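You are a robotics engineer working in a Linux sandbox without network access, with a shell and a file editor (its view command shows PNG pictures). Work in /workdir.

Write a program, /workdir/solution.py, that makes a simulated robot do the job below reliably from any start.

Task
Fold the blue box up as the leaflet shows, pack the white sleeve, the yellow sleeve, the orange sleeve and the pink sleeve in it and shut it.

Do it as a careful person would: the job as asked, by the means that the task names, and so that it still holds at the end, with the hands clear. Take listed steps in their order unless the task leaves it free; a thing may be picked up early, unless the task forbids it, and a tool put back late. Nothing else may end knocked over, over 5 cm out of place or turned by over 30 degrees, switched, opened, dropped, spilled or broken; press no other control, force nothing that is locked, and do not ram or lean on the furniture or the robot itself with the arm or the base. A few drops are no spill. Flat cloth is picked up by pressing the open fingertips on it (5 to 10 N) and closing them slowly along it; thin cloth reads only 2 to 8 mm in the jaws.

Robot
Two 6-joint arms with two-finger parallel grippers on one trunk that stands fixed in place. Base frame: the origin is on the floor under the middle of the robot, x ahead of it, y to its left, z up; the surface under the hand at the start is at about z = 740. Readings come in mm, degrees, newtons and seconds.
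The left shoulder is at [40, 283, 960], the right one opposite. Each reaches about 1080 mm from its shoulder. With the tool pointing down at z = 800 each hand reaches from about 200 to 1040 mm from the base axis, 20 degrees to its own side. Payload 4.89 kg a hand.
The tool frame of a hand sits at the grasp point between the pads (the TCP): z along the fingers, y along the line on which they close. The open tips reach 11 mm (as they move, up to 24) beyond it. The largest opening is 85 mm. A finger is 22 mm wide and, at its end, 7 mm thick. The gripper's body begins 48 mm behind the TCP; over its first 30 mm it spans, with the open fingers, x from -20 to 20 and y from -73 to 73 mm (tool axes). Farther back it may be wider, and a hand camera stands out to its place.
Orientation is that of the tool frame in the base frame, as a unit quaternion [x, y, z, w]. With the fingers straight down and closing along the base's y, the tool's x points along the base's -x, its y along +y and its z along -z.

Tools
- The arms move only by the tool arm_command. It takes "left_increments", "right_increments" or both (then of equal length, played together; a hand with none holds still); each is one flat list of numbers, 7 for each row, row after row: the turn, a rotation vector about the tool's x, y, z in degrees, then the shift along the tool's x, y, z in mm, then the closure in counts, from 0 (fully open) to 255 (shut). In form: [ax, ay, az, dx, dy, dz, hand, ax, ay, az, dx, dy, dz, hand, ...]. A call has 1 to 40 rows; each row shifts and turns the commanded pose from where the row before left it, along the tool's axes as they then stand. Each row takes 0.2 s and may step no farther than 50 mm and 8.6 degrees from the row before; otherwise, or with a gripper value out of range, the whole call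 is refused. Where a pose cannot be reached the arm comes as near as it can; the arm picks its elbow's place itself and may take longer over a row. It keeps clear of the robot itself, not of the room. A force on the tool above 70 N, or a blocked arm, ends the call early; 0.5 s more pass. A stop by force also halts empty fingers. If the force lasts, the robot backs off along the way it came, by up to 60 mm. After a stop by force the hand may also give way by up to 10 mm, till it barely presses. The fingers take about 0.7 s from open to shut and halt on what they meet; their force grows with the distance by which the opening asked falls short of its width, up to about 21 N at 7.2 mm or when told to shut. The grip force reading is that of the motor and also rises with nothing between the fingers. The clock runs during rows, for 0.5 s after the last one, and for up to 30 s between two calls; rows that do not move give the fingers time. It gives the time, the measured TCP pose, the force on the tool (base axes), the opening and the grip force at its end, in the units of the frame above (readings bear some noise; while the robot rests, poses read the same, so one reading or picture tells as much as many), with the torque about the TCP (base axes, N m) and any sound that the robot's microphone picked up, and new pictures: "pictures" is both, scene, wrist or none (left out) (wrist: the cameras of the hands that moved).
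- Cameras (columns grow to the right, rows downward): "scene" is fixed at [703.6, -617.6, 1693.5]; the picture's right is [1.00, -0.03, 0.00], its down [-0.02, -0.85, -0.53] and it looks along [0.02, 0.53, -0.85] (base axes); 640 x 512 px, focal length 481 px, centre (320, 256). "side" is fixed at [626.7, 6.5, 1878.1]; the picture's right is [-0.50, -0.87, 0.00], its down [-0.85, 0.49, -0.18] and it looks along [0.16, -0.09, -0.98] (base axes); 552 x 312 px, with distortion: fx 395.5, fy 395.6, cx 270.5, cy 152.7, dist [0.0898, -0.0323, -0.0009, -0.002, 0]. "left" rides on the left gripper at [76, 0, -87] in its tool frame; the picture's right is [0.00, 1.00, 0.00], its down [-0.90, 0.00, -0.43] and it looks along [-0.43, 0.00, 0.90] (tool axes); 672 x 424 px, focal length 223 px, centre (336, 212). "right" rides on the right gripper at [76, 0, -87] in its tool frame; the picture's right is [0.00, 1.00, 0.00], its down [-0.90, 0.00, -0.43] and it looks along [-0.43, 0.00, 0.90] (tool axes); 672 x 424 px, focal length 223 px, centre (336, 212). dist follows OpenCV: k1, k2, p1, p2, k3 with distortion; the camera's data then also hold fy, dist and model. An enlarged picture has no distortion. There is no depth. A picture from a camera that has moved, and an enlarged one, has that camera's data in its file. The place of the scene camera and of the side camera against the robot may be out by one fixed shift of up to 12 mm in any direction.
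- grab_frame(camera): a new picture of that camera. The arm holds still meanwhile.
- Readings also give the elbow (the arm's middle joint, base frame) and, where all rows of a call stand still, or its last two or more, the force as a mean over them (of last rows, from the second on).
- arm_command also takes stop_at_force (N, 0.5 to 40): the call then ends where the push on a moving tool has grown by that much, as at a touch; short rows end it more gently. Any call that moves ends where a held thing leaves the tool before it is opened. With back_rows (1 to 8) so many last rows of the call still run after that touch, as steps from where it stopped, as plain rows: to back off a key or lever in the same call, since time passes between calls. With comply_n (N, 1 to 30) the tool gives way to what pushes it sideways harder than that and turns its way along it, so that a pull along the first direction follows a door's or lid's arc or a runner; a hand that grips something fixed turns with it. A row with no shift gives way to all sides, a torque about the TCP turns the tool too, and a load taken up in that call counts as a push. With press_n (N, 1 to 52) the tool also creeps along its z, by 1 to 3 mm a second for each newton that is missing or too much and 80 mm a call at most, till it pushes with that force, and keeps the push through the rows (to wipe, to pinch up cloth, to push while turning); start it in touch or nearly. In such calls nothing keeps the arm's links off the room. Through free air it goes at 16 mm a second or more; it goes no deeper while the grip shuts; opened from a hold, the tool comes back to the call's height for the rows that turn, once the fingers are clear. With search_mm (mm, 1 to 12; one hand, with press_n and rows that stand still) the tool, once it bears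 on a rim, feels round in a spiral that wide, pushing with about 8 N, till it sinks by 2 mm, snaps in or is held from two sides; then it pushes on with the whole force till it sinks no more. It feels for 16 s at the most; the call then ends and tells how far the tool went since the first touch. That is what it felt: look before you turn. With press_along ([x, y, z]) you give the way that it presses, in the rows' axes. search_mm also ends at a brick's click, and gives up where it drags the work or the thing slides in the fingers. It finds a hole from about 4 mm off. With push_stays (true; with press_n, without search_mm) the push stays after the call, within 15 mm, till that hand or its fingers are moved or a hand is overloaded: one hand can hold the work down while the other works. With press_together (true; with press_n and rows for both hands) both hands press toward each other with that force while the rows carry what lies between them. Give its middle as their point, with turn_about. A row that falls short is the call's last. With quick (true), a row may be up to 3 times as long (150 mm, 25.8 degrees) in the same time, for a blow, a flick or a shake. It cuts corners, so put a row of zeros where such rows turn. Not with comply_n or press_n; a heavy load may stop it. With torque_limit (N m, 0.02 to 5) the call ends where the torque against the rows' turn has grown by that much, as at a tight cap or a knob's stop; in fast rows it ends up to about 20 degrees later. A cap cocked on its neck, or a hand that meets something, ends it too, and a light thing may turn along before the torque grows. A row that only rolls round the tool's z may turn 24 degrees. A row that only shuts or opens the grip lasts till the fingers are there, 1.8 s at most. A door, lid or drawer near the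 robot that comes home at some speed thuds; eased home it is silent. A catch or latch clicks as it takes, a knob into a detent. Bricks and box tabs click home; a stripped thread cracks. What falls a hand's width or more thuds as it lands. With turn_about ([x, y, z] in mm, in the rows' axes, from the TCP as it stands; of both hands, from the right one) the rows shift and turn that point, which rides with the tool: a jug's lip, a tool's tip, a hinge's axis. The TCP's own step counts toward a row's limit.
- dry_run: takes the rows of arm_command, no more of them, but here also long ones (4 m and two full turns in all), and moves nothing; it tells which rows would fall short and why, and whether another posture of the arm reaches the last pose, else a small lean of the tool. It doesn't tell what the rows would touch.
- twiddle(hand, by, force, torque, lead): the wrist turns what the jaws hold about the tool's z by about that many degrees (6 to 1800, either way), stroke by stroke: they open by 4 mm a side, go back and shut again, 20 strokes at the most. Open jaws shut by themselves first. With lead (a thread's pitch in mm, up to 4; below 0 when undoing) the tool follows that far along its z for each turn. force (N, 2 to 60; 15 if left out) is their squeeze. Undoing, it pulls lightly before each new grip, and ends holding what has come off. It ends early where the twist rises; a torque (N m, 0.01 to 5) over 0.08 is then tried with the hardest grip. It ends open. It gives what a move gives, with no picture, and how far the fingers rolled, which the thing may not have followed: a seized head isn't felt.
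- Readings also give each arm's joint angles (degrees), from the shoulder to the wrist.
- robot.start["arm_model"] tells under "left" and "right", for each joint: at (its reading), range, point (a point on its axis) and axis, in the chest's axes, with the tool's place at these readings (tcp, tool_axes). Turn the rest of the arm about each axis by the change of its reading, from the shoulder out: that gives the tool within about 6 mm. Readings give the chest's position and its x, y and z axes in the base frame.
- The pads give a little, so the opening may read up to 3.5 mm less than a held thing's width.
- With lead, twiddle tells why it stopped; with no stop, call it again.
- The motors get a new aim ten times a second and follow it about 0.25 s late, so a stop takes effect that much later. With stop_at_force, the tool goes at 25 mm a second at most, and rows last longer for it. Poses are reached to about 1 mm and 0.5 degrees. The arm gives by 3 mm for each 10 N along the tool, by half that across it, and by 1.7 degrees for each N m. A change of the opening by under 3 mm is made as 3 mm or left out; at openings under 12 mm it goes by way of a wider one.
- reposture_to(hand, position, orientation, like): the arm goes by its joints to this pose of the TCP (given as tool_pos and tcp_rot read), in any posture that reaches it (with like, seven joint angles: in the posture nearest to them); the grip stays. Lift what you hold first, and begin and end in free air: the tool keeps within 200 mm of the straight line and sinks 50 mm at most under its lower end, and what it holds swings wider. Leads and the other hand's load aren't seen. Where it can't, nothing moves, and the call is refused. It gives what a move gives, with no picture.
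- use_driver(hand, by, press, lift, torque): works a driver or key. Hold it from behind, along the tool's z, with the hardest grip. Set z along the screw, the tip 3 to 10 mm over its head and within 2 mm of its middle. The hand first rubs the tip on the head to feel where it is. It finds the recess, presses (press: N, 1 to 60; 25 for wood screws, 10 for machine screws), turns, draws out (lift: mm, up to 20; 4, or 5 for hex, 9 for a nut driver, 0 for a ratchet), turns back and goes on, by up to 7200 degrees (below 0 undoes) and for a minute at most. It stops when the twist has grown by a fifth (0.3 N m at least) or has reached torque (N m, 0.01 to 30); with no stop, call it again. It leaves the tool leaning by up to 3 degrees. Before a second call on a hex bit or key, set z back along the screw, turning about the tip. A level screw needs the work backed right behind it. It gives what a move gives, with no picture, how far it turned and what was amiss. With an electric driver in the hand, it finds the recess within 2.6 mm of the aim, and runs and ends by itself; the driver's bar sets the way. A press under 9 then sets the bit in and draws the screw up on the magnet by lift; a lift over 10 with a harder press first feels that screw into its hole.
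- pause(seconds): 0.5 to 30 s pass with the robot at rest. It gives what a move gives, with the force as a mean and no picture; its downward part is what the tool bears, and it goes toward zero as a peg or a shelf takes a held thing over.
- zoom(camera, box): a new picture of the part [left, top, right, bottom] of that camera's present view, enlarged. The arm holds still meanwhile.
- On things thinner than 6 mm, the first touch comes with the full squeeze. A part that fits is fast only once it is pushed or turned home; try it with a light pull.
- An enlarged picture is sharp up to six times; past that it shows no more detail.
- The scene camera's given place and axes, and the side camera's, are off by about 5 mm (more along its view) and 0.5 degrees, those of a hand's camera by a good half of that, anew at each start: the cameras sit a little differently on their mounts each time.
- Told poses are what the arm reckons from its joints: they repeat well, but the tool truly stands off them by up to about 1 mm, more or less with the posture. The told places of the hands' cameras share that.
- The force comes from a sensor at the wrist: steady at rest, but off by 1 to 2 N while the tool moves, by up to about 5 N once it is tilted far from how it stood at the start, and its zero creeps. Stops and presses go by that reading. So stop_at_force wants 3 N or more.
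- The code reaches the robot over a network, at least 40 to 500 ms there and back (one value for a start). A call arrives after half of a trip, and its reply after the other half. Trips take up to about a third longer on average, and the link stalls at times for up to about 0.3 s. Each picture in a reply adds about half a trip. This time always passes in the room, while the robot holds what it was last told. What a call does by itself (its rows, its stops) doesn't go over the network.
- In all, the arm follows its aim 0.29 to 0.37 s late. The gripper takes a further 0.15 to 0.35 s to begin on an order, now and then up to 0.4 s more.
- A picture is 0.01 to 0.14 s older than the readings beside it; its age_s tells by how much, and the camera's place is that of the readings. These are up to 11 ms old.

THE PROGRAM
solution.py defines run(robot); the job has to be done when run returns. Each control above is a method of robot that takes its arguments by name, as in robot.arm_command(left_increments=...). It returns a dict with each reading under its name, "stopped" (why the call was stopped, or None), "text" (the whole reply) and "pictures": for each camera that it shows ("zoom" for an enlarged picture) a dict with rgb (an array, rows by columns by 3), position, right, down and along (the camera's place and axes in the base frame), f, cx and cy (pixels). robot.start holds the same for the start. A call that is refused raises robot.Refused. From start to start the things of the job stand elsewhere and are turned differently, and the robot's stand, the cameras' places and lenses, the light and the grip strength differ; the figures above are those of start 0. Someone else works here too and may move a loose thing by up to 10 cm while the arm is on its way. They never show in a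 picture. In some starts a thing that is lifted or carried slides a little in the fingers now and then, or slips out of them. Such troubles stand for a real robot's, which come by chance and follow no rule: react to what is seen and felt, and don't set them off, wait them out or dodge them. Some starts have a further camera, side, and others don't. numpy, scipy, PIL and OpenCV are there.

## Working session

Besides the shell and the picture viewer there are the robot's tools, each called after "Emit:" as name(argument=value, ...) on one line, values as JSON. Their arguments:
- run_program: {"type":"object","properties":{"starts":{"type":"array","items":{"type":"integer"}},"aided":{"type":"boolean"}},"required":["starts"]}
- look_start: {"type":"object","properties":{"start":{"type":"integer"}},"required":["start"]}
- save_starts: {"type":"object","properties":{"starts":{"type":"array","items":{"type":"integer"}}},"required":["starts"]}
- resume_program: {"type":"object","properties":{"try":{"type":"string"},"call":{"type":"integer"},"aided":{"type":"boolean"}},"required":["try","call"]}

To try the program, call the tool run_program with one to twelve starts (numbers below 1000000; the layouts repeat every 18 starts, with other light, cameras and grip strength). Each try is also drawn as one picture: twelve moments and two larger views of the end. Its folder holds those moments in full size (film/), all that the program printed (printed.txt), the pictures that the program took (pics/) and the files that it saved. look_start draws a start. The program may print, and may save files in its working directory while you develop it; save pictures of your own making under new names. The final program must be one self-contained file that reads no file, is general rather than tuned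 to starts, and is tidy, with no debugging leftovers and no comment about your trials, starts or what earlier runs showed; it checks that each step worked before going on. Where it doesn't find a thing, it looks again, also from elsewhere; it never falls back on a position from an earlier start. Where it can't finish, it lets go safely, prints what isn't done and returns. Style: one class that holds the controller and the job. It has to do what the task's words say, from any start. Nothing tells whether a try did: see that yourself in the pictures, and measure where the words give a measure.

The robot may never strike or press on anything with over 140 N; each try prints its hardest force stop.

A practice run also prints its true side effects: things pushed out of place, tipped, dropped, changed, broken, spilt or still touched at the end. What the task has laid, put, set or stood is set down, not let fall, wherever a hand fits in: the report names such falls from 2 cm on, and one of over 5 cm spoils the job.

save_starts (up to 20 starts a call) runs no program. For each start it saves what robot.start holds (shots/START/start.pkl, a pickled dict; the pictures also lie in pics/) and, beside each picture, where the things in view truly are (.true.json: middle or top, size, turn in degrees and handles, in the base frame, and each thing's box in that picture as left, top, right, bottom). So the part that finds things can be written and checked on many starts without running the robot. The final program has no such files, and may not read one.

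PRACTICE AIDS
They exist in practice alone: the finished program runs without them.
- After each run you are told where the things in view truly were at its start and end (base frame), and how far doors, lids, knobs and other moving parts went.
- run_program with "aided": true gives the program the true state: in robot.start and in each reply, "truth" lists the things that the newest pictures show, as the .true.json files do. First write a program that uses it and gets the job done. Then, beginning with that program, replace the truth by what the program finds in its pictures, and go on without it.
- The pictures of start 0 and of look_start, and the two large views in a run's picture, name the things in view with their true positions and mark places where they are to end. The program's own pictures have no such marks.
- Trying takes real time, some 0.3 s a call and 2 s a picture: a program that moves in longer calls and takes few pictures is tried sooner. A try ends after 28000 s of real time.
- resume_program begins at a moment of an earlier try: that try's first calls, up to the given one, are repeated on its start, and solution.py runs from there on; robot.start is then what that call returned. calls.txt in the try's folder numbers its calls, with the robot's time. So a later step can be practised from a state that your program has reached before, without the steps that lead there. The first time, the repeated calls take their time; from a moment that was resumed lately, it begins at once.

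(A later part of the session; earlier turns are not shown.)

```bash
cd /workdir && cat dev/steps.py
```

```text
def lean(du,dv,cam): return aim((-du,-dv,-1),cam)
def at(p,R,w=0): return frame(R,A(p)-R[:,2]*reach(w))
def span(a,b,d=7): return np.linspace(a,b,int(np.ceil(abs(b-a)/d))+1)
SG={'left':-1,'right':1}; OT={'left':'right','right':'left'}; K={'left':'L','right':'R'}
class Job(Dev):
    deep=234; edge=480
    def go(s,h,P,w=None,**k):
        P=P if isinstance(P,list) else [P]
        return s.move(**{h:[s.B@p for p in P],'g'+h[0]:None if w is None else [counts(x) for x in w] if isinstance(w,list) else counts(w)},**k)
    def here(s,h): return np.linalg.inv(s.B)@s.cmd[h]
    def off(s,T,d): T=T.copy(); T[:3,3]+=A(d); return T
    def fly(s,h,T,w=None,z=150,**k):
        c=s.here(h); a=s.off(c,(0,0,max(0,z-c[2,3]))); b=s.off(T,(0,0,max(0,z-T[2,3])))
        return s.go(h,[a,b,T],w,step=40,**k)
    def away(s,h,z=200):
        g=SG[h]; s.fly(h,at((330*g,-60,z),lean(.3*g,0,(0,-1,0))),z=z)
    def hold(s,h,p,R,w,z=150,push=7):
        T=at((*p,1.5+11*abs(R[2,0])+7*abs(R[2,1])),R,w)
        s.fly(h,s.off(T,(0,0,6)),w,z=z); s.go(h,s.off(T,(0,0,-push)),step=4)
    def note(s,tag,h=None):
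        s.box(); s.angles(tag+(' F'+str(s.B[:3,:3].T@s.last[h+'_contact_force']) if h else ''))
    def both(s,f,w=None,**k):
        P={h:f(SG[h]) for h in SG}; P={h:[s.B@p for p in (v if isinstance(v,list) else [v])] for h,v in P.items()}
        g=None if w is None else counts(w)
        return s.move(**P,gl=g,gr=g,**k)
    def drag(s,x,y,push=10):
        s.box(); B0=s.B.copy(); B1=frame(rot(UP,-90),(x,y,740)); yaw0=np.degrees(np.arctan2(B0[1,0],B0[0,0]))
        def P(g,f,z):
            B=frame(rot(UP,yaw0+f*(-90-yaw0)),B0[:3,3]+f*(B1[:3,3]-B0[:3,3]))
            return at((B@A(145*g,45,4.6+z,1))[:3],lean(0,-.3*g,(-1,0,0)))
        s.B=np.eye(4)
        if s.cmd['left'][2,3]>800 or s.cmd['right'][2,3]>800: s.both(lambda g:P(g,0,100),0,step=40)
        s.both(lambda g:P(g,0,6),0); s.both(lambda g:P(g,0,-push),step=4)
        s.both(lambda g:[P(g,f,-push) for f in np.linspace(0,1,7)[1:]],step=12); s.note('dragged','left')
        s.B=np.eye(4); s.both(lambda g:P(g,1,12),step=10)
    def crease_back(s):
        s.box(); s.hold('left',(-60,115),lean(-.6,0,(-1,0,0)),0)
        R=lean(.0,-.47,(0,-1,0))
        def P(a,back=0):
            H=A(0,78.3,.75)
            Q=frame(rot((-1,0,0),a),H)@frame(np.eye(3),-H)
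            return s.off(Q@poke('front',(70,-140.5),{'front':0},Q[:3,:3].T@R,20),(0,-back,0))
        s.fly('right',s.off(P(0),(0,-25,-6)),0)
        s.go('right',[s.off(P(0),(0,0,-6))]+[P(a) for a in span(0,55,3)]); s.note('base up','right')
        s.go('right',[P(a,max(0,36-a)*1.3) for a in span(55,14,3)]); s.note('base down','right')
        s.go('right',s.off(s.here('right'),(0,-20,0)))
        s.go('left',s.off(s.here('left'),(0,0,15)),step=3); s.note('released')
    def middle(s,h,v=5,z=110,du=45,dv=0):
        g=SG[h]; s.hold(h,(du*g,v),lean(0,dv,(0,-1,0)),50,z=z,push=10)
    def lift(s,h,z=110):
        c=s.here(h); s.go(h,[s.off(c,(0,0,14)),s.off(c,(0,0,z-c[2,3]))])
    def back_wall(s):
        s.middle('left',-25,dv=-.2); s.note('base held')
        P=lambda a:poke('lid',(157,215),{'back':a},lean(min(1.2,.55+a*.012),.25,(-1,0,0)),20+max(0,a-90)*.6)
        s.fly('right',s.off(P(10),(25,0,0)),z=120)
        s.go('right',[P(a) for a in span(10,106,6)]); s.note('back 108','right')
        s.go('right',[P(a) for a in span(106,32,12)]); s.note('back')
        s.hold('left',(-212,20),lean(-.5,0,(-1,0,0)),85,z=60,push=10); s.note('side held')
        s.go('right',[P(a) for a in span(32,156,6)],wait=10); s.note('back 146','right')
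        s.go('right',[P(a) for a in span(156,64,10)]+[s.off(P(64),(60,0,0))]); s.note('back')
    def front_wall(s):
        s.lift('left',60); s.go('left',at((-200,-10,70),lean(0,0,(0,-1,0)),50),50); s.middle('left',z=60); s.note('base held')
        R=lean(.3,-.47,(0,-1,0)); P=lambda a:poke('front',(85,-140.5),{'front':a},R,20-max(0,a-60)*.07)
        s.go('right',s.off(s.here('right'),(0,-250,0)))
        s.fly('right',s.off(P(0),(0,-30,-6)),z=90)
        s.go('right',[s.off(P(0),(0,0,-6))]+[P(a) for a in span(0,148)],wait=10); s.note('front 150','right')
        s.go('right',[P(a) for a in span(148,65,12)]); s.note('front')
    def ears(s,h,top=162):
        g=SG[h]; k=K[h]; w={'front':82,'back':76}
        R=lean(.3*g,-.1,(0,-1,0)); P=lambda a:poke('fear'+k,(165*g,-108),{**w,'fear'+k:a},R)
        s.fly(h,P(-14),0,z=105)
        s.go(h,[P(a) for a in span(-14,top,10)],wait=5); s.note('front ear',h)
        s.go(h,[P(a) for a in span(top,70,15)]); s.note('front ear')
        def P(a):
            f=np.clip((a-30)/100,0,1)
            return poke('bear'+k,(168*g,108),{**w,'bear'+k:a},lean((.9-.6*f)*g,.2-.45*f,(0,-1,0)))
        s.go(h,[s.off(P(-14),(60*g,-110,0)),s.off(P(-14),(45*g,0,0)),P(-14)]); s.note('behind')
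        s.go(h,[P(a) for a in span(-14,top,10)],wait=5); s.note('back ear',h)
        s.go(h,[P(a) for a in span(top,70,15)]); s.note('back ear')
    def swap(s,h):
        o=OT[h]; s.lift(o,160); s.go(o,at((260*SG[o],-20,140),lean(.2*SG[o],0,(0,-1,0))),0); s.middle(h,z=160); s.note('held')
    def side_up(s,h):
        g=SG[h]; k=K[h]; w=36; v0=(s.edge-19-(s.B@A(240*g,0,0,1))[0])/s.B[0,1]; print('v0',v0)
        def L(a):
            f=max(a,0)/50; R=lean(.84*g,0,(0,-1,0)); p=np.radians(a)
            e=A((113.2+127.3*np.cos(p))*g,v0*(1-np.clip(2*f-.8,0,1)),127.3*np.sin(p))
            return tag(at(e+R[:,2]*(15+26*f*f)+w/2*A(-.766*g,0,.643),R,w),{'outer'+k:max(a,0)})
        def P(a,f,w=1.5,out=0,side=0):
            ang={'all':1,'outer'+k:a,'top'+k:f}; T=fold(ang)['top'+k]
            return tag(at((T@A((176+out)*g,0,side,1))[:3],aim(-g*T[:3,0],(0,-1,0)),w),ang)
        s.fly(h,s.off(L(-3),(20*g,0,0)),w,z=60)
        s.go(h,[L(a) for a in span(-3,50,5)]+[P(a,0,w,24,w/2-2) for a in span(50,90)[1:]]+[P(90,0,w,0,w/2-6)]); s.note('side 90',h)
        s.go(h,P(90,0),0,wait=4); s.note('pinched',h)
        s.go(h,[P(90-79*f,102*f) for f in np.linspace(0,1,13)],wait=4); s.note('creased',h); print(s.last[h+'_grip_width'])
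        s.go(h,[P(11+31*f,102-52*f) for f in np.linspace(0,1,6)]); s.note('back',h)
        s.go(h,P(42,50,w),w,wait=2); s.go(h,P(42,50,w,80)); s.note('side')
    def claw(s,h,a,f,v=0,out=115.5):
        g=SG[h]; k=K[h]
        ang={'all':1,'outer'+k:a,'top'+k:min(f,90),'inner'+k:max(0,f-90)}; T=fold(ang)['inner'+k]
        c=(T@A(np.interp(f,[110,150],[220,s.deep])*g,0,-4.5,1))[[0,2]]*A(g,1)
        t=np.radians(np.interp(f,[80,100,140,180],[40,27,10,0]))
        w=np.clip((out+max(0,88-a)*.9-c[0])/np.cos(t)-3.5,0,56)
        m=c+(w/2+3.5)*A(np.cos(t),-np.sin(t))
        return tag(at((m[0]*g,v,m[1]),lean(np.tan(t)*g,0,(0,-1,0)),w),ang),w
    def stroke(s,h,X,d=7,**k):
        L=[s.claw(h,a+(b-a)*t,f+(e-f)*t) for (a,f),(b,e) in zip(X,X[1:]) for t in np.linspace(0,1,int(max(abs(b-a),abs(e-f))/d)+2)[1:]]
        B=s.B.copy(); r=s.go(h,[x[0] for x in L],[x[1] for x in L],**k); s.note(f'roll {X[-1]}',h); s.B=B; return r
    def roll(s,h):
        g=SG[h]; R=lean(0,0,(0,-1,0))
        s.fly(h,*s.claw(h,30,40),z=140)
        s.stroke(h,[(30,40),(55,60),(74,68),(86,70)])
        r=s.stroke(h,[(86,70),(86,108)],2,stop_at_force=6); print(r['stopped'])
        s.stroke(h,[(87,100),(88,130),(89,150),(90,160)])
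        s.go(h,s.claw(h,90,180)[0],0,wait=5); s.note('shut',h); print(s.last[h+'_grip_width'])
        s.go(h,s.claw(h,90,180)[0],30,wait=2)
        s.go(h,[at((111*g,0,80),R,30),at((111*g,0,80),R,0),at((111*g,0,72),R,0),at((111*g,0,68),R,0)],[30,0,0,0],step=15)
        s.go(h,at((111*g,0,57),R,0),step=3,wait=1); s.note('pressed',h)
        s.go(h,at((111*g,0,85),R,0))
    def shove(s,x):
        s.box(); R=lean(0,0,(0,-1,0)); B0=s.B.copy(); B1=frame(rot(UP,-90),(x,B0[1,3],740))
        s.both(lambda g:at((111*g,0,110),R,30),30,step=40); s.both(lambda g:at((111*g,0,35),R,0),step=15)
        s.both(lambda g:at((111*g,0,35),R,0),0,wait=3); print(s.last['left_grip_width'],s.last['right_grip_width'])
        s.B=B1; s.both(lambda g:at((111*g,0,35),R,0),step=15); s.note('shoved','left')
        s.both(lambda g:at((111*g,0,35),R,0),30,wait=2); s.both(lambda g:at((111*g,0,110),R,0)); s.both(lambda g:at((300*g,-30,130),R,0),step=40); s.note('free')
    def pack(s,h,name,u):
        for k in range(2):
            s.look(name); t=s.truth[name+' sleeve']; Bi=np.linalg.inv(s.B); c=(Bi@A(*t['centre'],1))[:3]; a=np.radians(t['yaw'])
            d=Bi[:3,:3]@A(np.cos(a),np.sin(a),0); d*=-np.sign(d[1]); R=lean(0,0,d); T=at((*c[:2],27),R,44)
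            s.fly(h,s.off(T,(0,0,60)),80,z=130 if k==0 else 0)
        s.go(h,T); s.go(h,T,37,wait=3); print(s.last[h+'_grip_width'],s.last[h+'_grip_force'])
        R=lean(0,0,(0,-1,0)); P=lambda v,z,u=u:at((u,v,z),R,44)
        s.carry=True; s.go(h,[s.off(T,(0,0,95)),P(-3,121,290*SG[h]),P(-3,121),P(-3,62)],step=30); s.go(h,[P(0,41),P(6,32),P(6,28)],step=8); s.carry=False; s.say('set',[h])
        s.go(h,P(6,28),48,wait=2); s.go(h,P(6,70),step=15)
        if name=='orange':
            Q=lambda u,z:at((u,6,z),R,0)
            s.go(h,Q(85,70),0,wait=2); s.go(h,Q(85,25),step=15); s.go(h,Q(40,25),step=6); s.say('pushed',[h]); s.go(h,[Q(48,25),Q(48,70)],step=15)
        s.go(h,[P(0,130),P(-3,130,290*SG[h])]); print([(n[0],np.round((Bi@A(*t['centre'],1))[:3]),t['yaw']) for n,t in s.truth.items() if 'sleeve' in n and 'centre' in t])
    def steady(s,h):
        R=lean(0,0,(0,-1,0)); T=at((111*SG[h],0,50),R,0); s.fly(h,T,26,z=110); s.go(h,T,0,wait=3)
    def unsteady(s,h):
        s.go(h,s.here(h),26,wait=2); s.go(h,s.off(s.here(h),(0,0,60))); s.away(h,130)
    def wing(s,h,lid,top=118):
        g=SG[h]; k=K[h]
        def P(a,w=1.5,out=0):
            ang={'all':1,'back':90,'lid':lid,'wing'+k:a}; T=fold(ang)['wing'+k]; z=-T[:3,:3]@unit((.6*g,1,0))
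            return tag(at((T@A(130*g,250,0,1))[:3]-out*z,aim(z,g*T[:3,0]),w),ang)
        s.fly(h,P(0,40,50),40,z=250); s.go(h,P(0)); s.go(h,P(0),0,wait=3); s.note('wing pinched',h); print(s.last[h+'_grip_width'])
        s.go(h,[P(a) for a in span(0,top)],wait=3); s.note('wing bent',h)
        s.go(h,[P(a) for a in span(top,62)]); s.go(h,P(62),25,wait=2); s.go(h,[P(62,25,50),P(30,25,110)]); s.note('wing')
    def flap(s,h,lid,top=80,side=.25):
        g=SG[h]
        def P(a,w=1.5,out=0):
            ang={'all':1,'back':90,'lid':lid,'flap':a}; T=fold(ang)['flap']; z=-T[:3,:3]@unit((side*g,1,0))
            return tag(at((T@A(0,323,0,1))[:3]-out*z,aim(z,g*T[:3,0]),w),ang)
        s.fly(h,P(0,40,70),40,z=300); s.go(h,P(0)); s.go(h,P(0),0,wait=3); s.note('flap pinched',h); print(s.last[h+'_grip_width'])
        s.go(h,[P(a) for a in span(0,top)],wait=3); s.note('flap bent',h)
        s.go(h,[P(a) for a in span(top,40)]); s.go(h,P(40),25,wait=2); s.go(h,P(40,25,90)); s.note('flap')
    def flap_claw(s,h,lid,top=146):
        R=lean(0,0,(SG[h],0,0)); o=OT[h]; g=SG[h]
        def P(a,up=0,gap=0):
            ang={'all':1,'back':90,'lid':lid,'flap':a}; F=fold(ang); c=(F['flap']@A(0,np.interp(a,[0,60],[335,340]),-.75,1))[:3]; hinge=(F['lid']@A(0,294.9,0,1))[:3]
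            front=c[1]+np.interp(a,[0,20,70,100],[10,7,6,0])+gap; back=max(hinge[1]+np.interp(a,[90,130],[12,2]),front+20); w=back-front
            return tag(at((5*g,front+w/2,c[2]+up),R,w),ang),w
        S=lambda gap,a=95:poke('lid',(-10*g,np.interp(a,[20,45,80],[280,262,205])),{'back':90,'lid':lid},lean(-.7*g,-2.1,(0,-1,0)),0,gap,1)
        s.fly(o,S(90,0),0,z=150); s.go(o,S(0,0),step=15); s.note('support',o)
        s.fly(h,*P(0,0,20),z=325); B=s.B.copy()
        for a0,a1 in((0,45),(45,95)):
            E=span(a0,a1,5); L=[P(a) for a in E]; s.move(**{h:[B@x[0] for x in L],'g'+h[0]:[counts(x[1]) for x in L],o:[B@S(0,a) for a in E]}); s.note(f'flap {a1}',h)
        if 0:
            for a in span(0,95): s.go(o,S(0,a)); s.go(h,*P(a))
        s.go(o,[s.off(S(50),(0,0,-10)),s.off(S(110),(-40*g,0,0))]); s.note('support off')
        L=[P(a) for a in span(95,top)]; s.go(h,[x[0] for x in L],[x[1] for x in L],wait=3); s.note('flap top',h)
        L=[P(a) for a in span(top,75,12)]+[P(75,50)]; s.go(h,[x[0] for x in L],[x[1] for x in L]); s.note('flap rest')
    def fork(s,g,e,out=0,back=0,w=50):
        ang={'all':1,'back':90,'lid':90-e,'wing'+'LR'[g>0]:90-np.clip(out*1.6,0,30)}; T=fold(ang)['lid']; l=T[:3,1]; n=-T[:3,2]; o=A(g,0,0)
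        q=unit(n+o); t=np.radians(np.interp(e,[25,90],[65,30])); z=-q*np.sin(t)-l*np.cos(t); x=l*np.sin(t)-q*np.cos(t)
        p=(T@A(105*g,255,0,1))[:3]+q*(-w/2+11*np.cos(t)+1)+o*(out-2)+n*back
        return tag(at(p,aim(z,x),w),ang)
    def lower(s,lid):
        P=s.fork; e=90-lid
        s.both(lambda g:s.off(P(g,e,90,8),(0,0,30)),50,step=40); s.both(lambda g:P(g,e,25,8))
        s.both(lambda g:P(g,e,0,8),step=8); s.note('wings in','left')
        s.both(lambda g:[P(g,x) for x in span(e,60,5)]); s.note('lid 60','left')
        s.both(lambda g:[P(g,x) for x in span(60,27,5)]); s.note('lid 27','left')
    def tuck(s,h):
        o=OT[h]; g=SG[h]
        Q=lambda e,gap=0:poke('lid',(-55*g,235),{'back':90,'lid':90-e},lean(-.45*g,.15,(0,-1,0)),0,gap)
        R=lean(.35*g,-.75,(g,0,0))
        P=lambda e,a,d=42,gap=0:poke('flap',(15*g,294.9+d),{'back':90,'lid':90-e,'flap':a},R,0,gap)
        s.go(o,[s.fork(-g,27,15,15),s.fork(-g,27,20,50)]); s.go(o,Q(29,40),0,wait=2); s.go(o,Q(28),step=8); s.note('lid held',o)
        s.go(h,[s.fork(g,27,15,15),s.fork(g,27,40,70)]); s.note('fork off')
        s.fly(h,P(29,70,gap=10),0,z=170)
        s.go(h,[P(29,a) for a in span(70,104)]); s.note('flap 104',h)
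        E=span(29,17,3); D=np.interp(E,[17,24,29],[32,42,42])
        s.move(**{o:[s.B@Q(e) for e in E],h:[s.B@P(e,104,d) for e,d in zip(E,D)]}); s.note('flap in',h)
        s.go(h,s.off(s.here(h),(20*g,-40,40))); s.note('guide off')
        s.go(o,[Q(e) for e in span(17,0,3)]); s.note('down',o); s.go(o,Q(-2)); s.note('down',o)
        s.go(o,Q(0,40)); s.note('shut')
```

```bash
cd /workdir && cat dev/kin.py dev/clear.py dev/mock.py dev/x.py dev/mk.sh dev/film.py; ls runs; ls shots/0 shots/0/pics; nproc; free -g
```

```text
class Arm:
    def __init__(s,m,chest):
        k=[0,1,3,4,5,6]
        s.q0=A(m['at'])[k]; s.lim=A(m['range'])[k]; s.p=A(m['point'])[k]+chest; s.a=A([unit(a) for a in A(m['axis'])[k]])
        s.T0=frame(Rot.from_matrix(A(m['tool_axes']).T).as_matrix(),A(m['tcp'])+chest)
    def chain(s,q):
        T=np.eye(4); P=[];Ax=[]
        for i in range(6):
            P.append(T[:3,:3]@s.p[i]+T[:3,3]); Ax.append(T[:3,:3]@s.a[i])
            R=rot(s.a[i],q[i]-s.q0[i]); T=T@frame(R,s.p[i]-R@s.p[i])
        return T@s.T0,A(P),A(Ax)
    def ik(s,G,q=None):
        q=(s.q0 if q is None else q).copy()
        for it in range(100):
            T,P,Ax=s.chain(q)
            e=np.r_[G[:3,3]-T[:3,3],200*Rot.from_matrix(G[:3,:3]@T[:3,:3].T).as_rotvec()]
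            if np.linalg.norm(e)<.05: break
            J=np.vstack([np.cross(Ax,T[:3,3]-P).T,200*Ax.T])
            d=np.degrees(np.linalg.solve(J.T@J+25*np.eye(6),J.T@e)); q+=d*min(1,12/np.abs(d).max())
        return q,np.linalg.norm(e)
    def margin(s,q): return np.minimum(q-s.lim[:,0],s.lim[:,1]-q)
    def capsules(s,q,w=85):
        T,P,Ax=s.chain(q); z=T[:3,2]; x=T[:3,0]; y=T[:3,1]; p=T[:3,3]
        n=unit(P[4]-P[3]); W=p-242*z; m=unit(W-P[4])
        return {'upper':(P[1],P[2]+131*n,52),'elbow':(P[2],P[2]+140*n,56),'fore':(P[2],P[3],40),'w1':(P[3]-20*n,P[4],41),'w2':(P[4]-20*m,W,41),
         'w3':(W-20*z,p-95*z,41),'palm':(p-60*z-55*y,p-60*z+55*y,20),'cam':(p+76*x-99*z-10*y,p+76*x-99*z+10*y,26),
         'f1':(p-25*z+(w/2+18)*y,p+(reach(w)-8)*z+(w/2+3)*y,12),'f2':(p-25*z-(w/2+18)*y,p+(reach(w)-8)*z-(w/2+3)*y,12)}
def segd(a,b,c,d):
    t=np.linspace(0,1,25)[:,None]; X=a+(b-a)*t; k=np.clip((X-c)@(d-c)/((d-c)@(d-c)),0,1)
    return np.linalg.norm(X-c-k[:,None]*(d-c),axis=1).min()
def gap(c1,c2):
    return min((round(float(segd(*a[:2],*b[:2])-a[2]-b[2])),n,m) for n,a in c1.items() for m,b in c2.items())
import cv2
POLY={'base':[(-113.2,-78.3),(113.2,-78.3),(113.2,78.3),(-113.2,78.3)],'front':[(-111,-78.3),(111,-78.3),(111,-140.5),(-111,-140.5)],
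 'back':[(-111,78.3),(111,78.3),(111,140.5),(-111,140.5)],'lid':[(-105,140.5),(105,140.5),(105,294.9),(-105,294.9)],
 'flap':[(-101,294.9),(101,294.9),(101,332),(95,346),(80,352),(-80,352),(-95,346),(-101,332)]}
for k,g in(('L',-1),('R',1)):
    m=lambda P,sv=1:[(g*u,sv*v) for u,v in P]
    ear=[(111,81),(182,81),(185,84),(185,123),(160,135.5),(111,139.5)]
    POLY.update({'fear'+k:m(ear,-1),'bear'+k:m(ear),'outer'+k:m([(113.2,-78.5),(175.2,-78.5),(175.2,78.5),(113.2,78.5)]),
     'top'+k:m([(175.2,-78),(180.1,-78),(180.1,78),(175.2,78)]),'inner'+k:m([(180.1,-76),(241.5,-73.5),(241.5,73.5),(180.1,76)]),
     'wing'+k:m([(105,291),(159,272),(159,208),(147,182),(133,160),(120,147),(105,142)])})
DT={}
for n,P in POLY.items():
    im=np.ones((900,900),np.uint8); cv2.fillPoly(im,[np.round((A(P)+450)*16).astype(np.int32)],0,shift=4); DT[n]=cv2.distanceTransform(im,cv2.DIST_L2,5)
def slab(poly,hx,d=2.5):
    poly=A(poly); E=np.vstack([a+(b-a)*np.linspace(0,1,int(np.linalg.norm(b-a)/d)+2)[:,None] for a,b in zip(poly,np.roll(poly,-1,0))])
    X=np.linspace(-hx,hx,int(2*hx/d)+2); return A([(x,*e) for x in X for e in E])
def bar(a,b,r):
    a=A(a);b=A(b);t=unit(b-a);n=A(-t[1],t[0]); return [a-t*r*.7+n*r*.7,a+n*r,b+n*r,b+t*r*.7+n*r*.7,b+t*r,b+t*r*.7-n*r*.7,b-n*r,a-n*r,a-t*r*.7-n*r*.7,a-t*r]
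_G={}
def cloud(w):
    w=int(round(w))
    if w in _G: return _G[w]
    t=reach(w); y=w/2; q=.8*(1-w/85.2); drv=(30.6+31.5*np.cos(q)+3.76*np.sin(q),54.9+31.5*np.sin(q)-3.76*np.cos(q)-138.4)
    F={'tip':slab([(y,t),(y+7,t),(y+12,t-19),(y+16,t-37),(y,t-37)],11),
       'knuckle':np.vstack([slab(bar((y+7.5,t-44.5),(y+25.5,t-51),6),13.5,4),slab(bar((y+7.5,t-44.5),(13.2,-77.5),6),19.5,4),slab(bar((y+25.5,t-51),drv,5.5),6,4),slab(bar(drv,(30.6,-83.5),6),12,4)])}
    F={k:np.vstack([v,v*A(1,-1,1)]) for k,v in F.items()}
    a=np.radians(np.arange(0,360,8))
    F['palm']=np.vstack([slab([(-25,-48),(25,-48),(42,-78),(-42,-78)],20,5)]+[np.c_[r*np.cos(a),r*np.sin(a),0*a+z] for z in np.arange(-80,-285,-6) for r in [39 if z>-135 else 43]])
    c=slab([(-22,0),(22,0),(22,-26),(-22,-26)],22,5)@rot((0,1,0),-25.5).T+A(76,0,-87)
    F['cam']=np.vstack([c,A([(x,0,-87-20-(87-x)*.5) for x in range(40,90,5)])]); _G[w]=F; return F
def clearance(T,w,ang):
    F=fold(ang); out={}
    for part,X in cloud(w).items():
        Xb=X@T[:3,:3].T+T[:3,3]
        for n in POLY:
            L=(Xb-F[n][:3,3])@F[n][:3,:3]; i=np.clip(np.round(L[:,:2]+450).astype(int),0,899)
            out[part,n]=float(np.hypot(DT[n][i[:,1],i[:,0]],L[:,2]).min()-.75)
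    return out
ANG={}; _poke=poke
def poke(panel,spot,ang,*a,**k):
    T=_poke(panel,spot,ang,*a,**k); ANG[T.tobytes()]=dict(ang); return T
def tag(T,ang): ANG[T.tobytes()]=dict(ang); return T
def watch(s,rest,limit=7):
    rest=dict(rest); cur=dict(rest); go=s.go; s.rest=rest
    def wrapped(h,P,w=None,**k):
        L=P if isinstance(P,list) else [P]; T0=s.here(h); W={}
        for i,T in enumerate(L):
            ww=85.2*(1-s.grip[h]/255) if w is None else w[i] if isinstance(w,list) else w
            plan=ANG.get(T.tobytes(),{}); act=list(plan)[-1:] if not plan.get('all') else [x for x in plan if x!='all']
            new={**rest,**{n:max(plan[n],rest.get(n,0)) for n in act}}
            rv=Rot.from_matrix(T0[:3,:3].T@T[:3,:3]).as_rotvec(); m=int(max(np.linalg.norm(T[:3,3]-T0[:3,3])/8,np.linalg.norm(rv)*10))+1
            for f in np.arange(1,m+1)/m:
                X=frame(T0[:3,:3]@Rot.from_rotvec(rv*f).as_matrix(),T0[:3,3]+f*(T[:3,3]-T0[:3,3]))
                ang={n:cur.get(n,0)+f*(new[n]-cur.get(n,0)) for n in new}
                for hh,XX,w2 in((h,X,ww),(OT[h],s.here(OT[h]),85.2*(1-s.grip[OT[h]]/255))):
                    for (part,n),d in clearance(XX,w2,ang).items():
                        key=f'{hh[0]}.{part}/{n}'
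                        if part=='tip' and XX[2,3]<30 and abs(fold(ang)[n][2,2])>.999 and (hh!=h or not plan): continue
                        if part=='tip' and hh==h and act and (n in act or n[:3]=='top' or n[:4] in('wing','inne') and n[-1]==K[h]): continue
                        if d<limit and d<W.get(key,(99,))[0]-.6: W[key]=(round(d),f'{plan[act[-1]]:.0f}' if act else f'w{i}')
            cur.update(new); T0=T
            for n in act: rest[n]=max(rest.get(n,0),.57*new[n]-5)
        if W:
            f=sys._getframe().f_back
            while f.f_code.co_name in('fly','hold','away','both','middle','aside','lift'): f=f.f_back
            print('   c',f.f_code.co_name,src.split('\n')[f.f_lineno-1].strip()[:45],'::',' '.join(f'{k}={v[0]}@{v[1]}' for k,v in W.items()))
        return go(h,P,w,**k)
    s.go=wrapped
import sys
src=open('/workdir/solution.py').read(); exec(src); exec(open('/workdir/dev/clear.py').read())
class Mock:
    def __init__(s,edge):
        st=pickle.load(open('/workdir/shots/12/start.pkl','rb')); s.st=st; s.edge=edge
        s.arm={h:Arm(st['arm_model'][h],A(0,0,960)) for h in('left','right')}
        s.q={h:s.arm[h].q0.copy() for h in s.arm}; s.T={h:s.arm[h].T0.copy() for h in s.arm}; s.w={h:85. for h in s.arm}; s.t=0; s.start=s.reply(); s.start['arm_model']=st['arm_model']; s.n=0
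    def reply(s):
        r={'time_s':round(s.t,1),'stopped':None,'text':'time_s'}
        for h in s.arm:
            r[h+'_tool_pos']=s.T[h][:3,3].copy(); r[h+'_tcp_rot']=Rot.from_matrix(s.T[h][:3,:3]).as_quat(); r[h+'_grip_width']=s.w[h]
            r[h+'_contact_force']=r[h+'_mean force']=np.zeros(3); r[h+'_joint angles']=np.insert(s.q[h],2,0)
        return r
    def pause(s,seconds): s.t+=seconds; return s.reply()
    def grab_frame(s,camera): return s.reply()
    def zoom(s,**k): return s.reply()
    def arm_command(s,left_increments=None,right_increments=None,**k):
        s.n+=1; inc={h:A(v).reshape(-1,7) for h,v in(('left',left_increments),('right',right_increments)) if v is not None}; W={}
        def warn(key,val):
            if key not in W or val<W[key]: W[key]=val
        for i in range(len(next(iter(inc.values())))):
            s.t+=.2
            for h in inc:
                r=inc[h][i]; s.T[h]=s.T[h]@frame(Rot.from_rotvec(np.radians(r[:3])).as_matrix(),r[3:6]); s.w[h]=85.2*(1-r[6]/255)
                s.q[h],e=s.arm[h].ik(s.T[h],s.q[h]); m=s.arm[h].margin(s.q[h])
                if e>1: warn(h+' noreach',-round(e))
                if m.min()<14: warn(f'{h} j{np.argmin(m)}',round(m.min()))
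                if abs(np.sin(np.radians(s.q[h][4])))<.3: warn(h+' wrist sing',round(abs(s.q[h][4])))
            C={h:s.arm[h].capsules(s.q[h],s.w[h]) for h in s.arm}; g=gap(C['left'],C['right'])
            if g[0]<20: warn(f'gap {g[1:]}',g[0])
            for h in inc:
                for n,(a,b,r) in C[h].items():
                    for p in(a,b):
                        d=np.hypot(max(0,s.edge-p[0]),max(0,p[2]-740))-r
                        if n[0]!='f' or n=='fore':
                            if d<15: warn(f'{h} {n} table',round(d))
                        if p[0]+r>s.edge+540 and p[2]-r<1050: warn(f'{h} {n} leaflet',round(s.edge+560-p[0]-r))
                        if n in("w1","w2","w3","cam") and p[0]-r<110: warn(f'{h} {n} trunk',round(p[0]-r))
        s.t+=.7
        if W:
            f=sys._getframe()
            while f and f.f_code.co_name in('arm_command','move','wrapped','middle','go','fly','hold','away','both'): f=f.f_back
            print('   ?',f.f_code.co_name,src.split('\n')[f.f_lineno-1].strip()[:70],W)
        return s.reply()
for e in eval(sys.argv[1]):
    print('EDGE',e); m=Mock(e); s=Job(m); s.edge=e; s.box=lambda:s.B; s.angles=lambda t='':None
    s.B=frame(rot(UP,-90),(e+38,0,740)); watch(s,globals().get('REST',{})); mock(s); print('time',m.t)
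REST={'back':90,'front':90,'lid':3,'flap':0,'wingL':60,'wingR':60,**{n+k:90 for n in('fear','bear','outer','top','inner') for k in'LR'}}
def mock(s):
    s.B[0,3]=s.edge; s.edge=430; s.r.edge=430; s.away('left'); s.away('right'); s.flap_claw('right',3); s.away('right',250); s.away('left'); s.lower(3)
def run(robot):
    s=Job(robot); s.box(); s.away('right',250); s.flap_claw('right',3); s.away('right',250); s.away('left'); s.look('creased'); s.box()
    if s.ang['flap']<60: return
    s.lower(3); s.tuck('right'); s.away('left'); s.away('right'); s.r.pause(seconds=20); s.look('end'); s.look('end','scene')
#!/bin/bash
cd /workdir; cat dev/lib.py dev/kin.py dev/steps.py dev/x.py > solution.py
import sys,glob
from PIL import Image
f=sorted(glob.glob(f'/workdir/runs/{sys.argv[1]}*/film/*.png')); K=eval(sys.argv[2]); box=eval(sys.argv[3]) if len(sys.argv)>3 else (230,100,530,400)
n=min(3,len(K)); W=Image.new('RGB',(450*n,450*((len(K)+2)//3)))
for i,k in enumerate(K): W.paste(Image.open(f[k]).crop(box).resize((450,450),Image.LANCZOS),((i%3)*450,(i//3)*450))
W.save('/workdir/dev/v.png')
002_start0
003_start8
004_start12
005_start12
006_start12
007_start12
008_start12
009_start12
010_start9
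011_start9
012_start9
013_start9
014_start9
015_start9
016_start9
017_start9
018_start9
019_start9
020_start9
021_start9
022_start9
023_start9
024_start9
025_start9
026_start9
027_start9
028_start9
029_start9
030_start9
031_start9
032_start9
033_start9
034_start9
shots/0:
pics
start.pkl

shots/0/pics:
000_left.json
000_left.png
000_left.true.json
000_right.json
000_right.png
000_right.true.json
000_scene.json
000_scene.png
000_scene.true.json
000_side.json
000_side.png
000_side.true.json
2
               total        used        free      shared  buff/cache   available
Mem:               3           0           3           0           0           3
Swap:              0           0           0
```

View /workdir/start0/pics/000_scene.png

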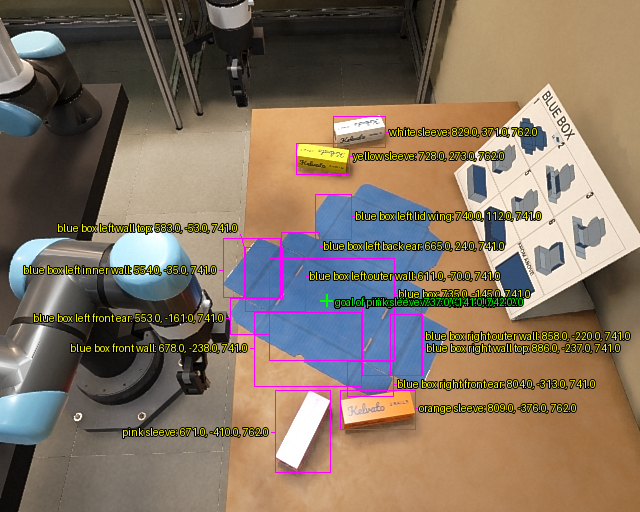

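```bash
cd /workdir && python3 -c "
import json,pickle,numpy as np
for s in range(18):
    T={}
    for c in ('scene','left','right','side'):
        try:
            for t in json.load(open(f'shots/{s}/pics/000_{c}.true.json'))['things']: T[t['name']]=t
        except Exception as e: pass
    st=pickle.load(open(f'shots/{s}/start.pkl','rb'))
    b=T['blue box']
    print(s,'box',b['centre'][:2],b['yaw'],*[(n[0],[int(v) for v in T[n+' sleeve']['centre']],T[n+' sleeve']['yaw']) for n in ('white','yellow','orange','pink') if n+' sleeve' in T],[round(v) for v in st['left_tool_pos']],[round(v) for v in st['right_tool_pos']],list(st['pictures']))
print(T.keys())
print(st.keys()); print(st['pictures']['scene'].keys())
"; python3 -c "
from PIL import Image
W=Image.new('RGB',(1344,848))
for i,(s,c) in enumerate([(9,'left'),(9,'right'),(5,'left'),(5,'right')]):
    W.paste(Image.open(f'/workdir/shots/{s}/pics/000_{c}.png'),((i%2)*672,(i//2)*424))
W.save('/workdir/dev/v.png')"
```

```text
0 box [735.0, -145.0] -31.0 ('w', [829, 371, 762], -168.0) ('y', [728, 273, 762], 167.0) ('o', [809, -376, 762], 7.0) ('p', [671, -410, 762], 61.0) [564, 211, 1042] [525, -338, 973] ['scene', 'right', 'left', 'side']
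1 box [683.0, -57.0] -64.0 ('w', [658, 250, 762], -9.0) ('y', [753, 438, 762], 105.0) ('o', [713, -406, 762], 3.0) ('p', [686, -511, 762], 46.0) [537, 160, 1040] [655, -348, 1010] ['scene', 'right', 'left', 'side']
2 box [623.0, 31.0] -74.0 ('w', [796, 416, 762], -29.0) ('y', [652, 505, 762], -111.0) ('o', [562, -362, 762], 134.0) ('p', [769, -318, 762], 135.0) [620, 259, 1071] [577, -205, 1055] ['scene', 'right', 'left', 'side']
3 box [682.0, -28.0] -140.0 ('w', [601, 242, 762], 55.0) ('y', [661, 439, 762], 72.0) ('o', [590, -322, 762], -10.0) ('p', [627, -528, 762], -110.0) [630, 173, 1074] [592, -309, 984] ['scene', 'right', 'left', 'side']
4 box [666.0, -45.0] -60.0 ('w', [790, 300, 762], -41.0) ('y', [686, 462, 762], -94.0) ('o', [564, -333, 762], -139.0) ('p', [725, -433, 762], -94.0) [714, 314, 992] [550, -288, 979] ['scene', 'right', 'left', 'side']
5 box [604.0, 97.0] -142.0 ('w', [547, 415, 762], -153.0) ('y', [657, 568, 762], 117.0) ('o', [558, -235, 762], -13.0) ('p', [578, -366, 762], 175.0) [593, 439, 1065] [553, -91, 1028] ['scene', 'right', 'left', 'side']
6 box [715.0, 67.0] -126.0 ('w', [620, 363, 762], -121.0) ('y', [776, 430, 762], 32.0) ('o', [783, -313, 762], 108.0) ('p', [647, -430, 762], -101.0) [652, 290, 986] [512, -228, 1014] ['scene', 'right', 'left', 'side']
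7 box [707.0, 81.0] -103.0 ('w', [626, 460, 762], 96.0) ('y', [771, 541, 762], -110.0) ('o', [690, -264, 762], 149.0) ('p', [633, -399, 762], -166.0) [510, 232, 1010] [533, -174, 1023] ['scene', 'right', 'left', 'side']
8 box [671.0, 0.0] -87.0 ('w', [679, 360, 762], -13.0) ('y', [693, 509, 762], 131.0) ('o', [642, -288, 763], -95.0) ('p', [668, -463, 762], 145.0) [539, 304, 1018] [648, -240, 977] ['scene', 'right', 'left', 'side']
9 box [679.0, 78.0] -73.0 ('w', [864, 447, 762], -123.0) ('y', [688, 434, 762], -12.0) ('o', [734, -260, 762], -132.0) ('p', [576, -350, 762], -8.0) [527, 352, 1079] [544, -136, 1044] ['scene', 'right', 'left', 'side']
10 box [656.0, -57.0] -142.0 ('w', [620, 231, 762], 56.0) ('y', [562, 367, 762], 153.0) ('o', [525, -336, 762], -60.0) ('p', [640, -444, 762], 178.0) [671, 150, 1003] [566, -339, 984] ['scene', 'right', 'left', 'side']
11 box [599.0, -117.0] -67.0 ('w', [745, 211, 762], -31.0) ('y', [546, 318, 762], 101.0) ('o', [839, -427, 762], 90.0) ('p', [620, -539, 762], 35.0) [658, 173, 972] [528, -317, 1043] ['scene', 'right', 'left', 'side']
12 box [593.0, -77.0] -94.0 ('w', [578, 262, 762], 146.0) ('y', [616, 400, 762], 50.0) ('o', [591, -369, 762], -10.0) ('p', [614, -510, 762], 166.0) [592, 148, 1018] [549, -307, 988] ['scene', 'right', 'left', 'side']
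13 box [654.0, -51.0] -90.0 ('w', [690, 271, 762], -16.0) ('y', [832, 389, 762], -39.0) ('o', [627, -344, 762], -8.0) ('p', [670, -542, 762], -53.0) [619, 250, 1060] [538, -273, 1004] ['scene', 'right', 'left', 'side']
14 box [587.0, -99.0] -63.0 ('w', [670, 238, 762], 2.0) ('y', [552, 376, 762], -15.0) ('o', [554, -431, 762], -6.0) ('p', [580, -545, 762], -14.0) [632, 166, 975] [642, -444, 1046] ['scene', 'right', 'left', 'side']
15 box [678.0, -62.0] -61.0 ('w', [703, 259, 762], -179.0) ('y', [643, 444, 762], -112.0) ('o', [738, -374, 762], 13.0) ('p', [741, -545, 762], 171.0) [542, 144, 1062] [631, -321, 1010] ['scene', 'right', 'left', 'side']
16 box [597.0, 43.0] -62.0 ('w', [510, 377, 762], 119.0) ('y', [789, 350, 762], -161.0) ('o', [771, -259, 762], 179.0) ('p', [621, -373, 762], -124.0) [621, 251, 1079] [584, -176, 1078] ['scene', 'right', 'left', 'side']
17 box [698.0, -57.0] -80.0 ('w', [622, 271, 762], 19.0) ('y', [764, 364, 762], 99.0) ('o', [682, -330, 762], 178.0) ('p', [665, -453, 762], 40.0) [673, 284, 1043] [594, -331, 1039] ['scene', 'right', 'left', 'side']
dict_keys(['blue box', 'white sleeve', 'blue box inside', 'yellow sleeve', 'orange sleeve', 'pink sleeve', 'blue box right front ear', 'blue box left inner wall', 'blue box right inner wall', 'blue box right wall top', 'blue box left wall top', 'blue box right outer wall', 'blue box left outer wall', 'blue box left back ear', 'blue box left front ear', 'blue box front wall'])
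dict_keys(['stopped', 'text', 'time_s', 'left_tool_pos', 'left_tcp_rot', 'left_contact_force', 'left_torque', 'left_grip_width', 'left_grip_force', 'left_joint angles', 'left_elbow', 'right_tool_pos', 'right_tcp_rot', 'right_contact_force', 'right_torque', 'right_grip_width', 'right_grip_force', 'right_joint angles', 'right_elbow', 'chest position', 'chest axes', 'pictures', 'arm_model'])
dict_keys(['position', 'right', 'down', 'along', 'f', 'cx', 'cy', 'age_s', 'rgb'])
```

View /workdir/dev/v.png

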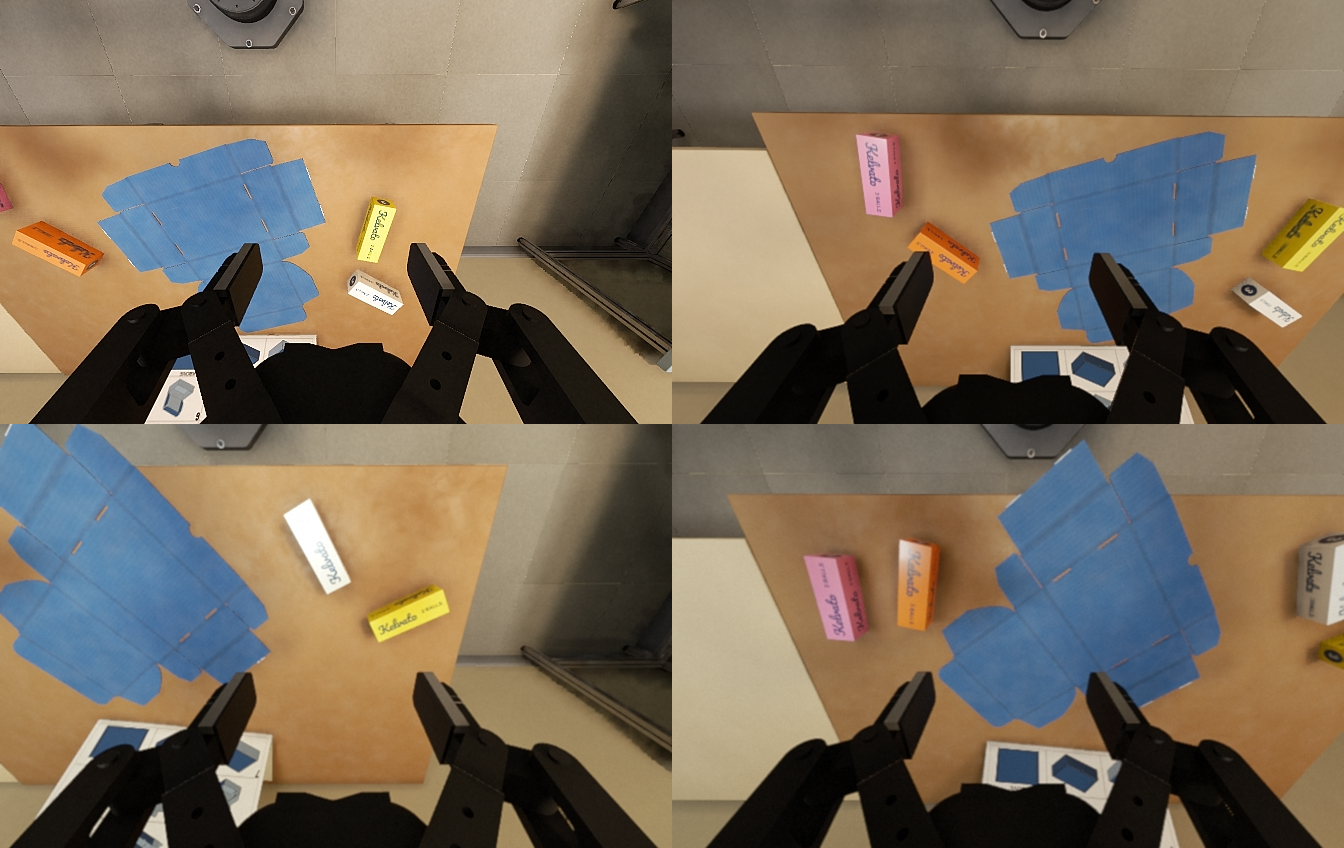

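Emit:
save_starts(starts=[100,101,102,103,104,105,106,107,108,109,110,111,112,113,114,115,116,117])

```text
shots/100: start.pkl, pics/000_scene.true.json, pics/000_right.true.json, pics/000_left.true.json, pics/000_side.true.json
shots/101: start.pkl, pics/000_scene.true.json, pics/000_right.true.json, pics/000_left.true.json, pics/000_side.true.json
shots/102: start.pkl, pics/000_scene.true.json, pics/000_right.true.json, pics/000_left.true.json, pics/000_side.true.json
shots/103: start.pkl, pics/000_scene.true.json, pics/000_right.true.json, pics/000_left.true.json, pics/000_side.true.json
shots/104: start.pkl, pics/000_scene.true.json, pics/000_right.true.json, pics/000_left.true.json, pics/000_side.true.json
shots/105: start.pkl, pics/000_scene.true.json, pics/000_right.true.json, pics/000_left.true.json, pics/000_side.true.json
shots/106: start.pkl, pics/000_scene.true.json, pics/000_right.true.json, pics/000_left.true.json, pics/000_side.true.json
shots/107: start.pkl, pics/000_scene.true.json, pics/000_right.true.json, pics/000_left.true.json, pics/000_side.true.json
shots/108: start.pkl, pics/000_scene.true.json, pics/000_right.true.json, pics/000_left.true.json, pics/000_side.true.json
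shots/109: start.pkl, pics/000_scene.true.json, pics/000_right.true.json, pics/000_left.true.json, pics/000_side.true.json
shots/110: start.pkl, pics/000_scene.true.json, pics/000_right.true.json, pics/000_left.true.json, pics/000_side.true.json
shots/111: start.pkl, pics/000_scene.true.json, pics/000_right.true.json, pics/000_left.true.json, pics/000_side.true.json
shots/112: start.pkl, pics/000_scene.true.json, pics/000_right.true.json, pics/000_left.true.json, pics/000_side.true.json
shots/113: start.pkl, pics/000_scene.true.json, pics/000_right.true.json, pics/000_left.true.json, pics/000_side.true.json
shots/114: start.pkl, pics/000_scene.true.json, pics/000_right.true.json, pics/000_left.true.json, pics/000_side.true.json
shots/115: start.pkl, pics/000_scene.true.json, pics/000_right.true.json, pics/000_left.true.json, pics/000_side.true.json
shots/116: start.pkl, pics/000_scene.true.json, pics/000_right.true.json, pics/000_left.true.json, pics/000_side.true.json
shots/117: start.pkl, pics/000_scene.true.json, pics/000_right.true.json, pics/000_left.true.json, pics/000_side.true.json
```

```bash
cd /workdir && grep -h "dragged" runs/*/printed.txt | head -24 | cut -c1-150; ls runs/025_start9 runs/028_start9/pics | head -40; grep -h -E "base up|base down|released|back |front |side |creased|pressed|shut" runs/015*/printed.txt runs/025*/printed.txt | cut -c1-200 | head -40
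```

```text
dragged F[0.1 2.7 6.8] | [574.0, 76.0, 741.0] -80.0 0  | t 8.6 n 3
dragged F[-1.6  7.2 15.2] | [545.0, 86.0, 741.0] -85.0 0  | t 10.0 n 4
dragged F[-1.6  3.1 15.8] | [533.0, 88.0, 741.0] -88.0 0  | t 16.1 n 8
dragged F[-1.5  7.8 15.6] | [519.0, 90.0, 741.0] -89.0 0  | t 22.2 n 3
dragged | [516.0, 90.0, 741.0] -90.0 0  | t 23.6 n 4
    s=Job(robot); s.box(); s.drag(514,90); s.note('dragged'); s.crease_back(); mock(s)
runs/025_start9:
calls.txt
film
film.png
pics
printed.txt
solution.py
state.pkl

runs/028_start9/pics:
149_scene.json
149_scene.png
157_side.json
157_side.png
160_side.json
160_side.png
170_side.json
170_side.png
172_side.json
172_side.png
184_side.json
184_side.png
186_side.json
186_side.png
201_side.json
201_side.png
203_side.json
203_side.png
216_side.json
216_side.png
243_side.json
243_side.png
back 108 F[ 1.2  0.9 -1.9] | [521.0, 88.0, 741.0] -88.0 0 back=101 front=14 lid=6 wingR=7 | t 61.9 n 4
back | [521.0, 88.0, 741.0] -88.0 0 back=36 front=14 wingR=1 | t 64.3 n 5
side held | [521.0, 88.0, 741.0] -88.0 0 back=36 wingR=1 | t 69.9 n 7
back 146 F[ 2.6  0.2 -1.1] | [521.0, 88.0, 741.0] -88.0 0 bearL=-7 lid=23 bearR=-7 wingR=2 | t 77.1 n 8
back | [521.0, 88.0, 741.0] -88.0 0 wingR=2 | t 80.5 n 9
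front 150 F[ 0.9 -3.4  2.8] | [522.0, 87.0, 741.0] -88.0 0 back=76 front=145 fearL=-13 fearR=-13 | t 105.0 n 16
front | [522.0, 87.0, 741.0] -88.0 0 back=76 front=80 lid=9 | t 107.4 n 17
front ear F[ 0.6  0.8 -0.4] | [522.0, 87.0, 741.0] -88.0 0 back=76 front=74 lid=9 fearR=157 | t 115.2 n 19
front ear | [522.0, 87.0, 741.0] -88.0 0 back=76 front=74 fearR=85 | t 117.7 n 20
back ear F[ 0.4 -0.3  0.3] | [523.0, 87.0, 741.0] -88.0 0 back=66 front=74 lid=9 bearR=157 fearR=85 wingR=1 | t 126.3 n 22
back ear | [523.0, 87.0, 741.0] -88.0 0 back=66 front=74 bearR=84 fearR=85 wingR=1 | t 129.6 n 23
front ear F[-0.5  2.1 -0.8] | [523.0, 88.0, 741.0] -88.0 0 back=66 front=74 fearL=158 bearR=84 fearR=85 | t 147.2 n 30
front ear | [523.0, 88.0, 741.0] -88.0 0 back=66 front=74 fearL=85 bearR=84 fearR=85 | t 149.6 n 31
back ear F[-0.4  0.6 -0.6] | [523.0, 88.0, 741.0] -88.0 0 back=68 front=74 bearL=156 fearL=85 lid=8 bearR=84 fearR=85 | t 158.2 n 33
back ear | [523.0, 88.0, 741.0] -88.0 0 back=68 front=74 bearL=84 fearL=85 bearR=84 fearR=85 | t 160.6 n 34
side 90 F[-1.   1.9 -1.2] | [524.0, 88.0, 741.0] -88.0 0 back=68 front=74 bearL=87 fearL=88 innerL=5 outerL=84 topL=5 bearR=84 fearR=85 | t 167.0 n 36
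side | [524.0, 88.0, 741.0] -88.0 0 back=68 front=74 fearL=85 innerL=1 outerL=38 topL=1 bearR=84 fearR=85 | t 169.4 n 37
Traceback (most recent call last):
side 90 F[0.9 0.2 1. ] | [525.0, 90.0, 741.0] -87.0 0 bearL=90 fearL=90 innerL=88 outerL=90 topL=91 bearR=89 fearR=89 innerR=4 outerR=85 topR=4 | t 231.2 n 4
creased F[ 1.6 -2.6  4. ] | [525.0, 91.0, 741.0] -87.0 0 bearL=90 fearL=90 innerL=88 outerL=90 topL=91 bearR=88 fearR=87 innerR=9 outerR=11 topR=93 | t 239.2 n 7
back F[ 0.3 -1.  -0.6] | [525.0, 91.0, 741.0] -87.0 0 bearL=90 fearL=90 innerL=88 outerL=90 topL=91 bearR=87 fearR=87 outerR=41 topR=50 | t 241.2 n 8
side | [525.0, 91.0, 741.0] -87.0 0 back=87 front=87 bearL=90 fearL=90 innerL=88 outerL=90 topL=91 wingR=1 topR=49 | t 244.0 n 10
shut F[ 6.4 -1.   7.3] | [525.0, 88.0, 741.0] -87.0 0 bearL=90 fearL=90 innerL=88 outerL=90 topL=91 bearR=90 fearR=90 innerR=107 outerR=90 topR=73 | t 260.4 n 15
pressed F[ 0.8 -2.3 13. ] | [525.0, 88.0, 741.0] -87.0 0 bearL=90 fearL=90 innerL=88 outerL=90 topL=91 bearR=90 fearR=90 innerR=91 outerR=90 topR=89 | t 267.0 n 18
```

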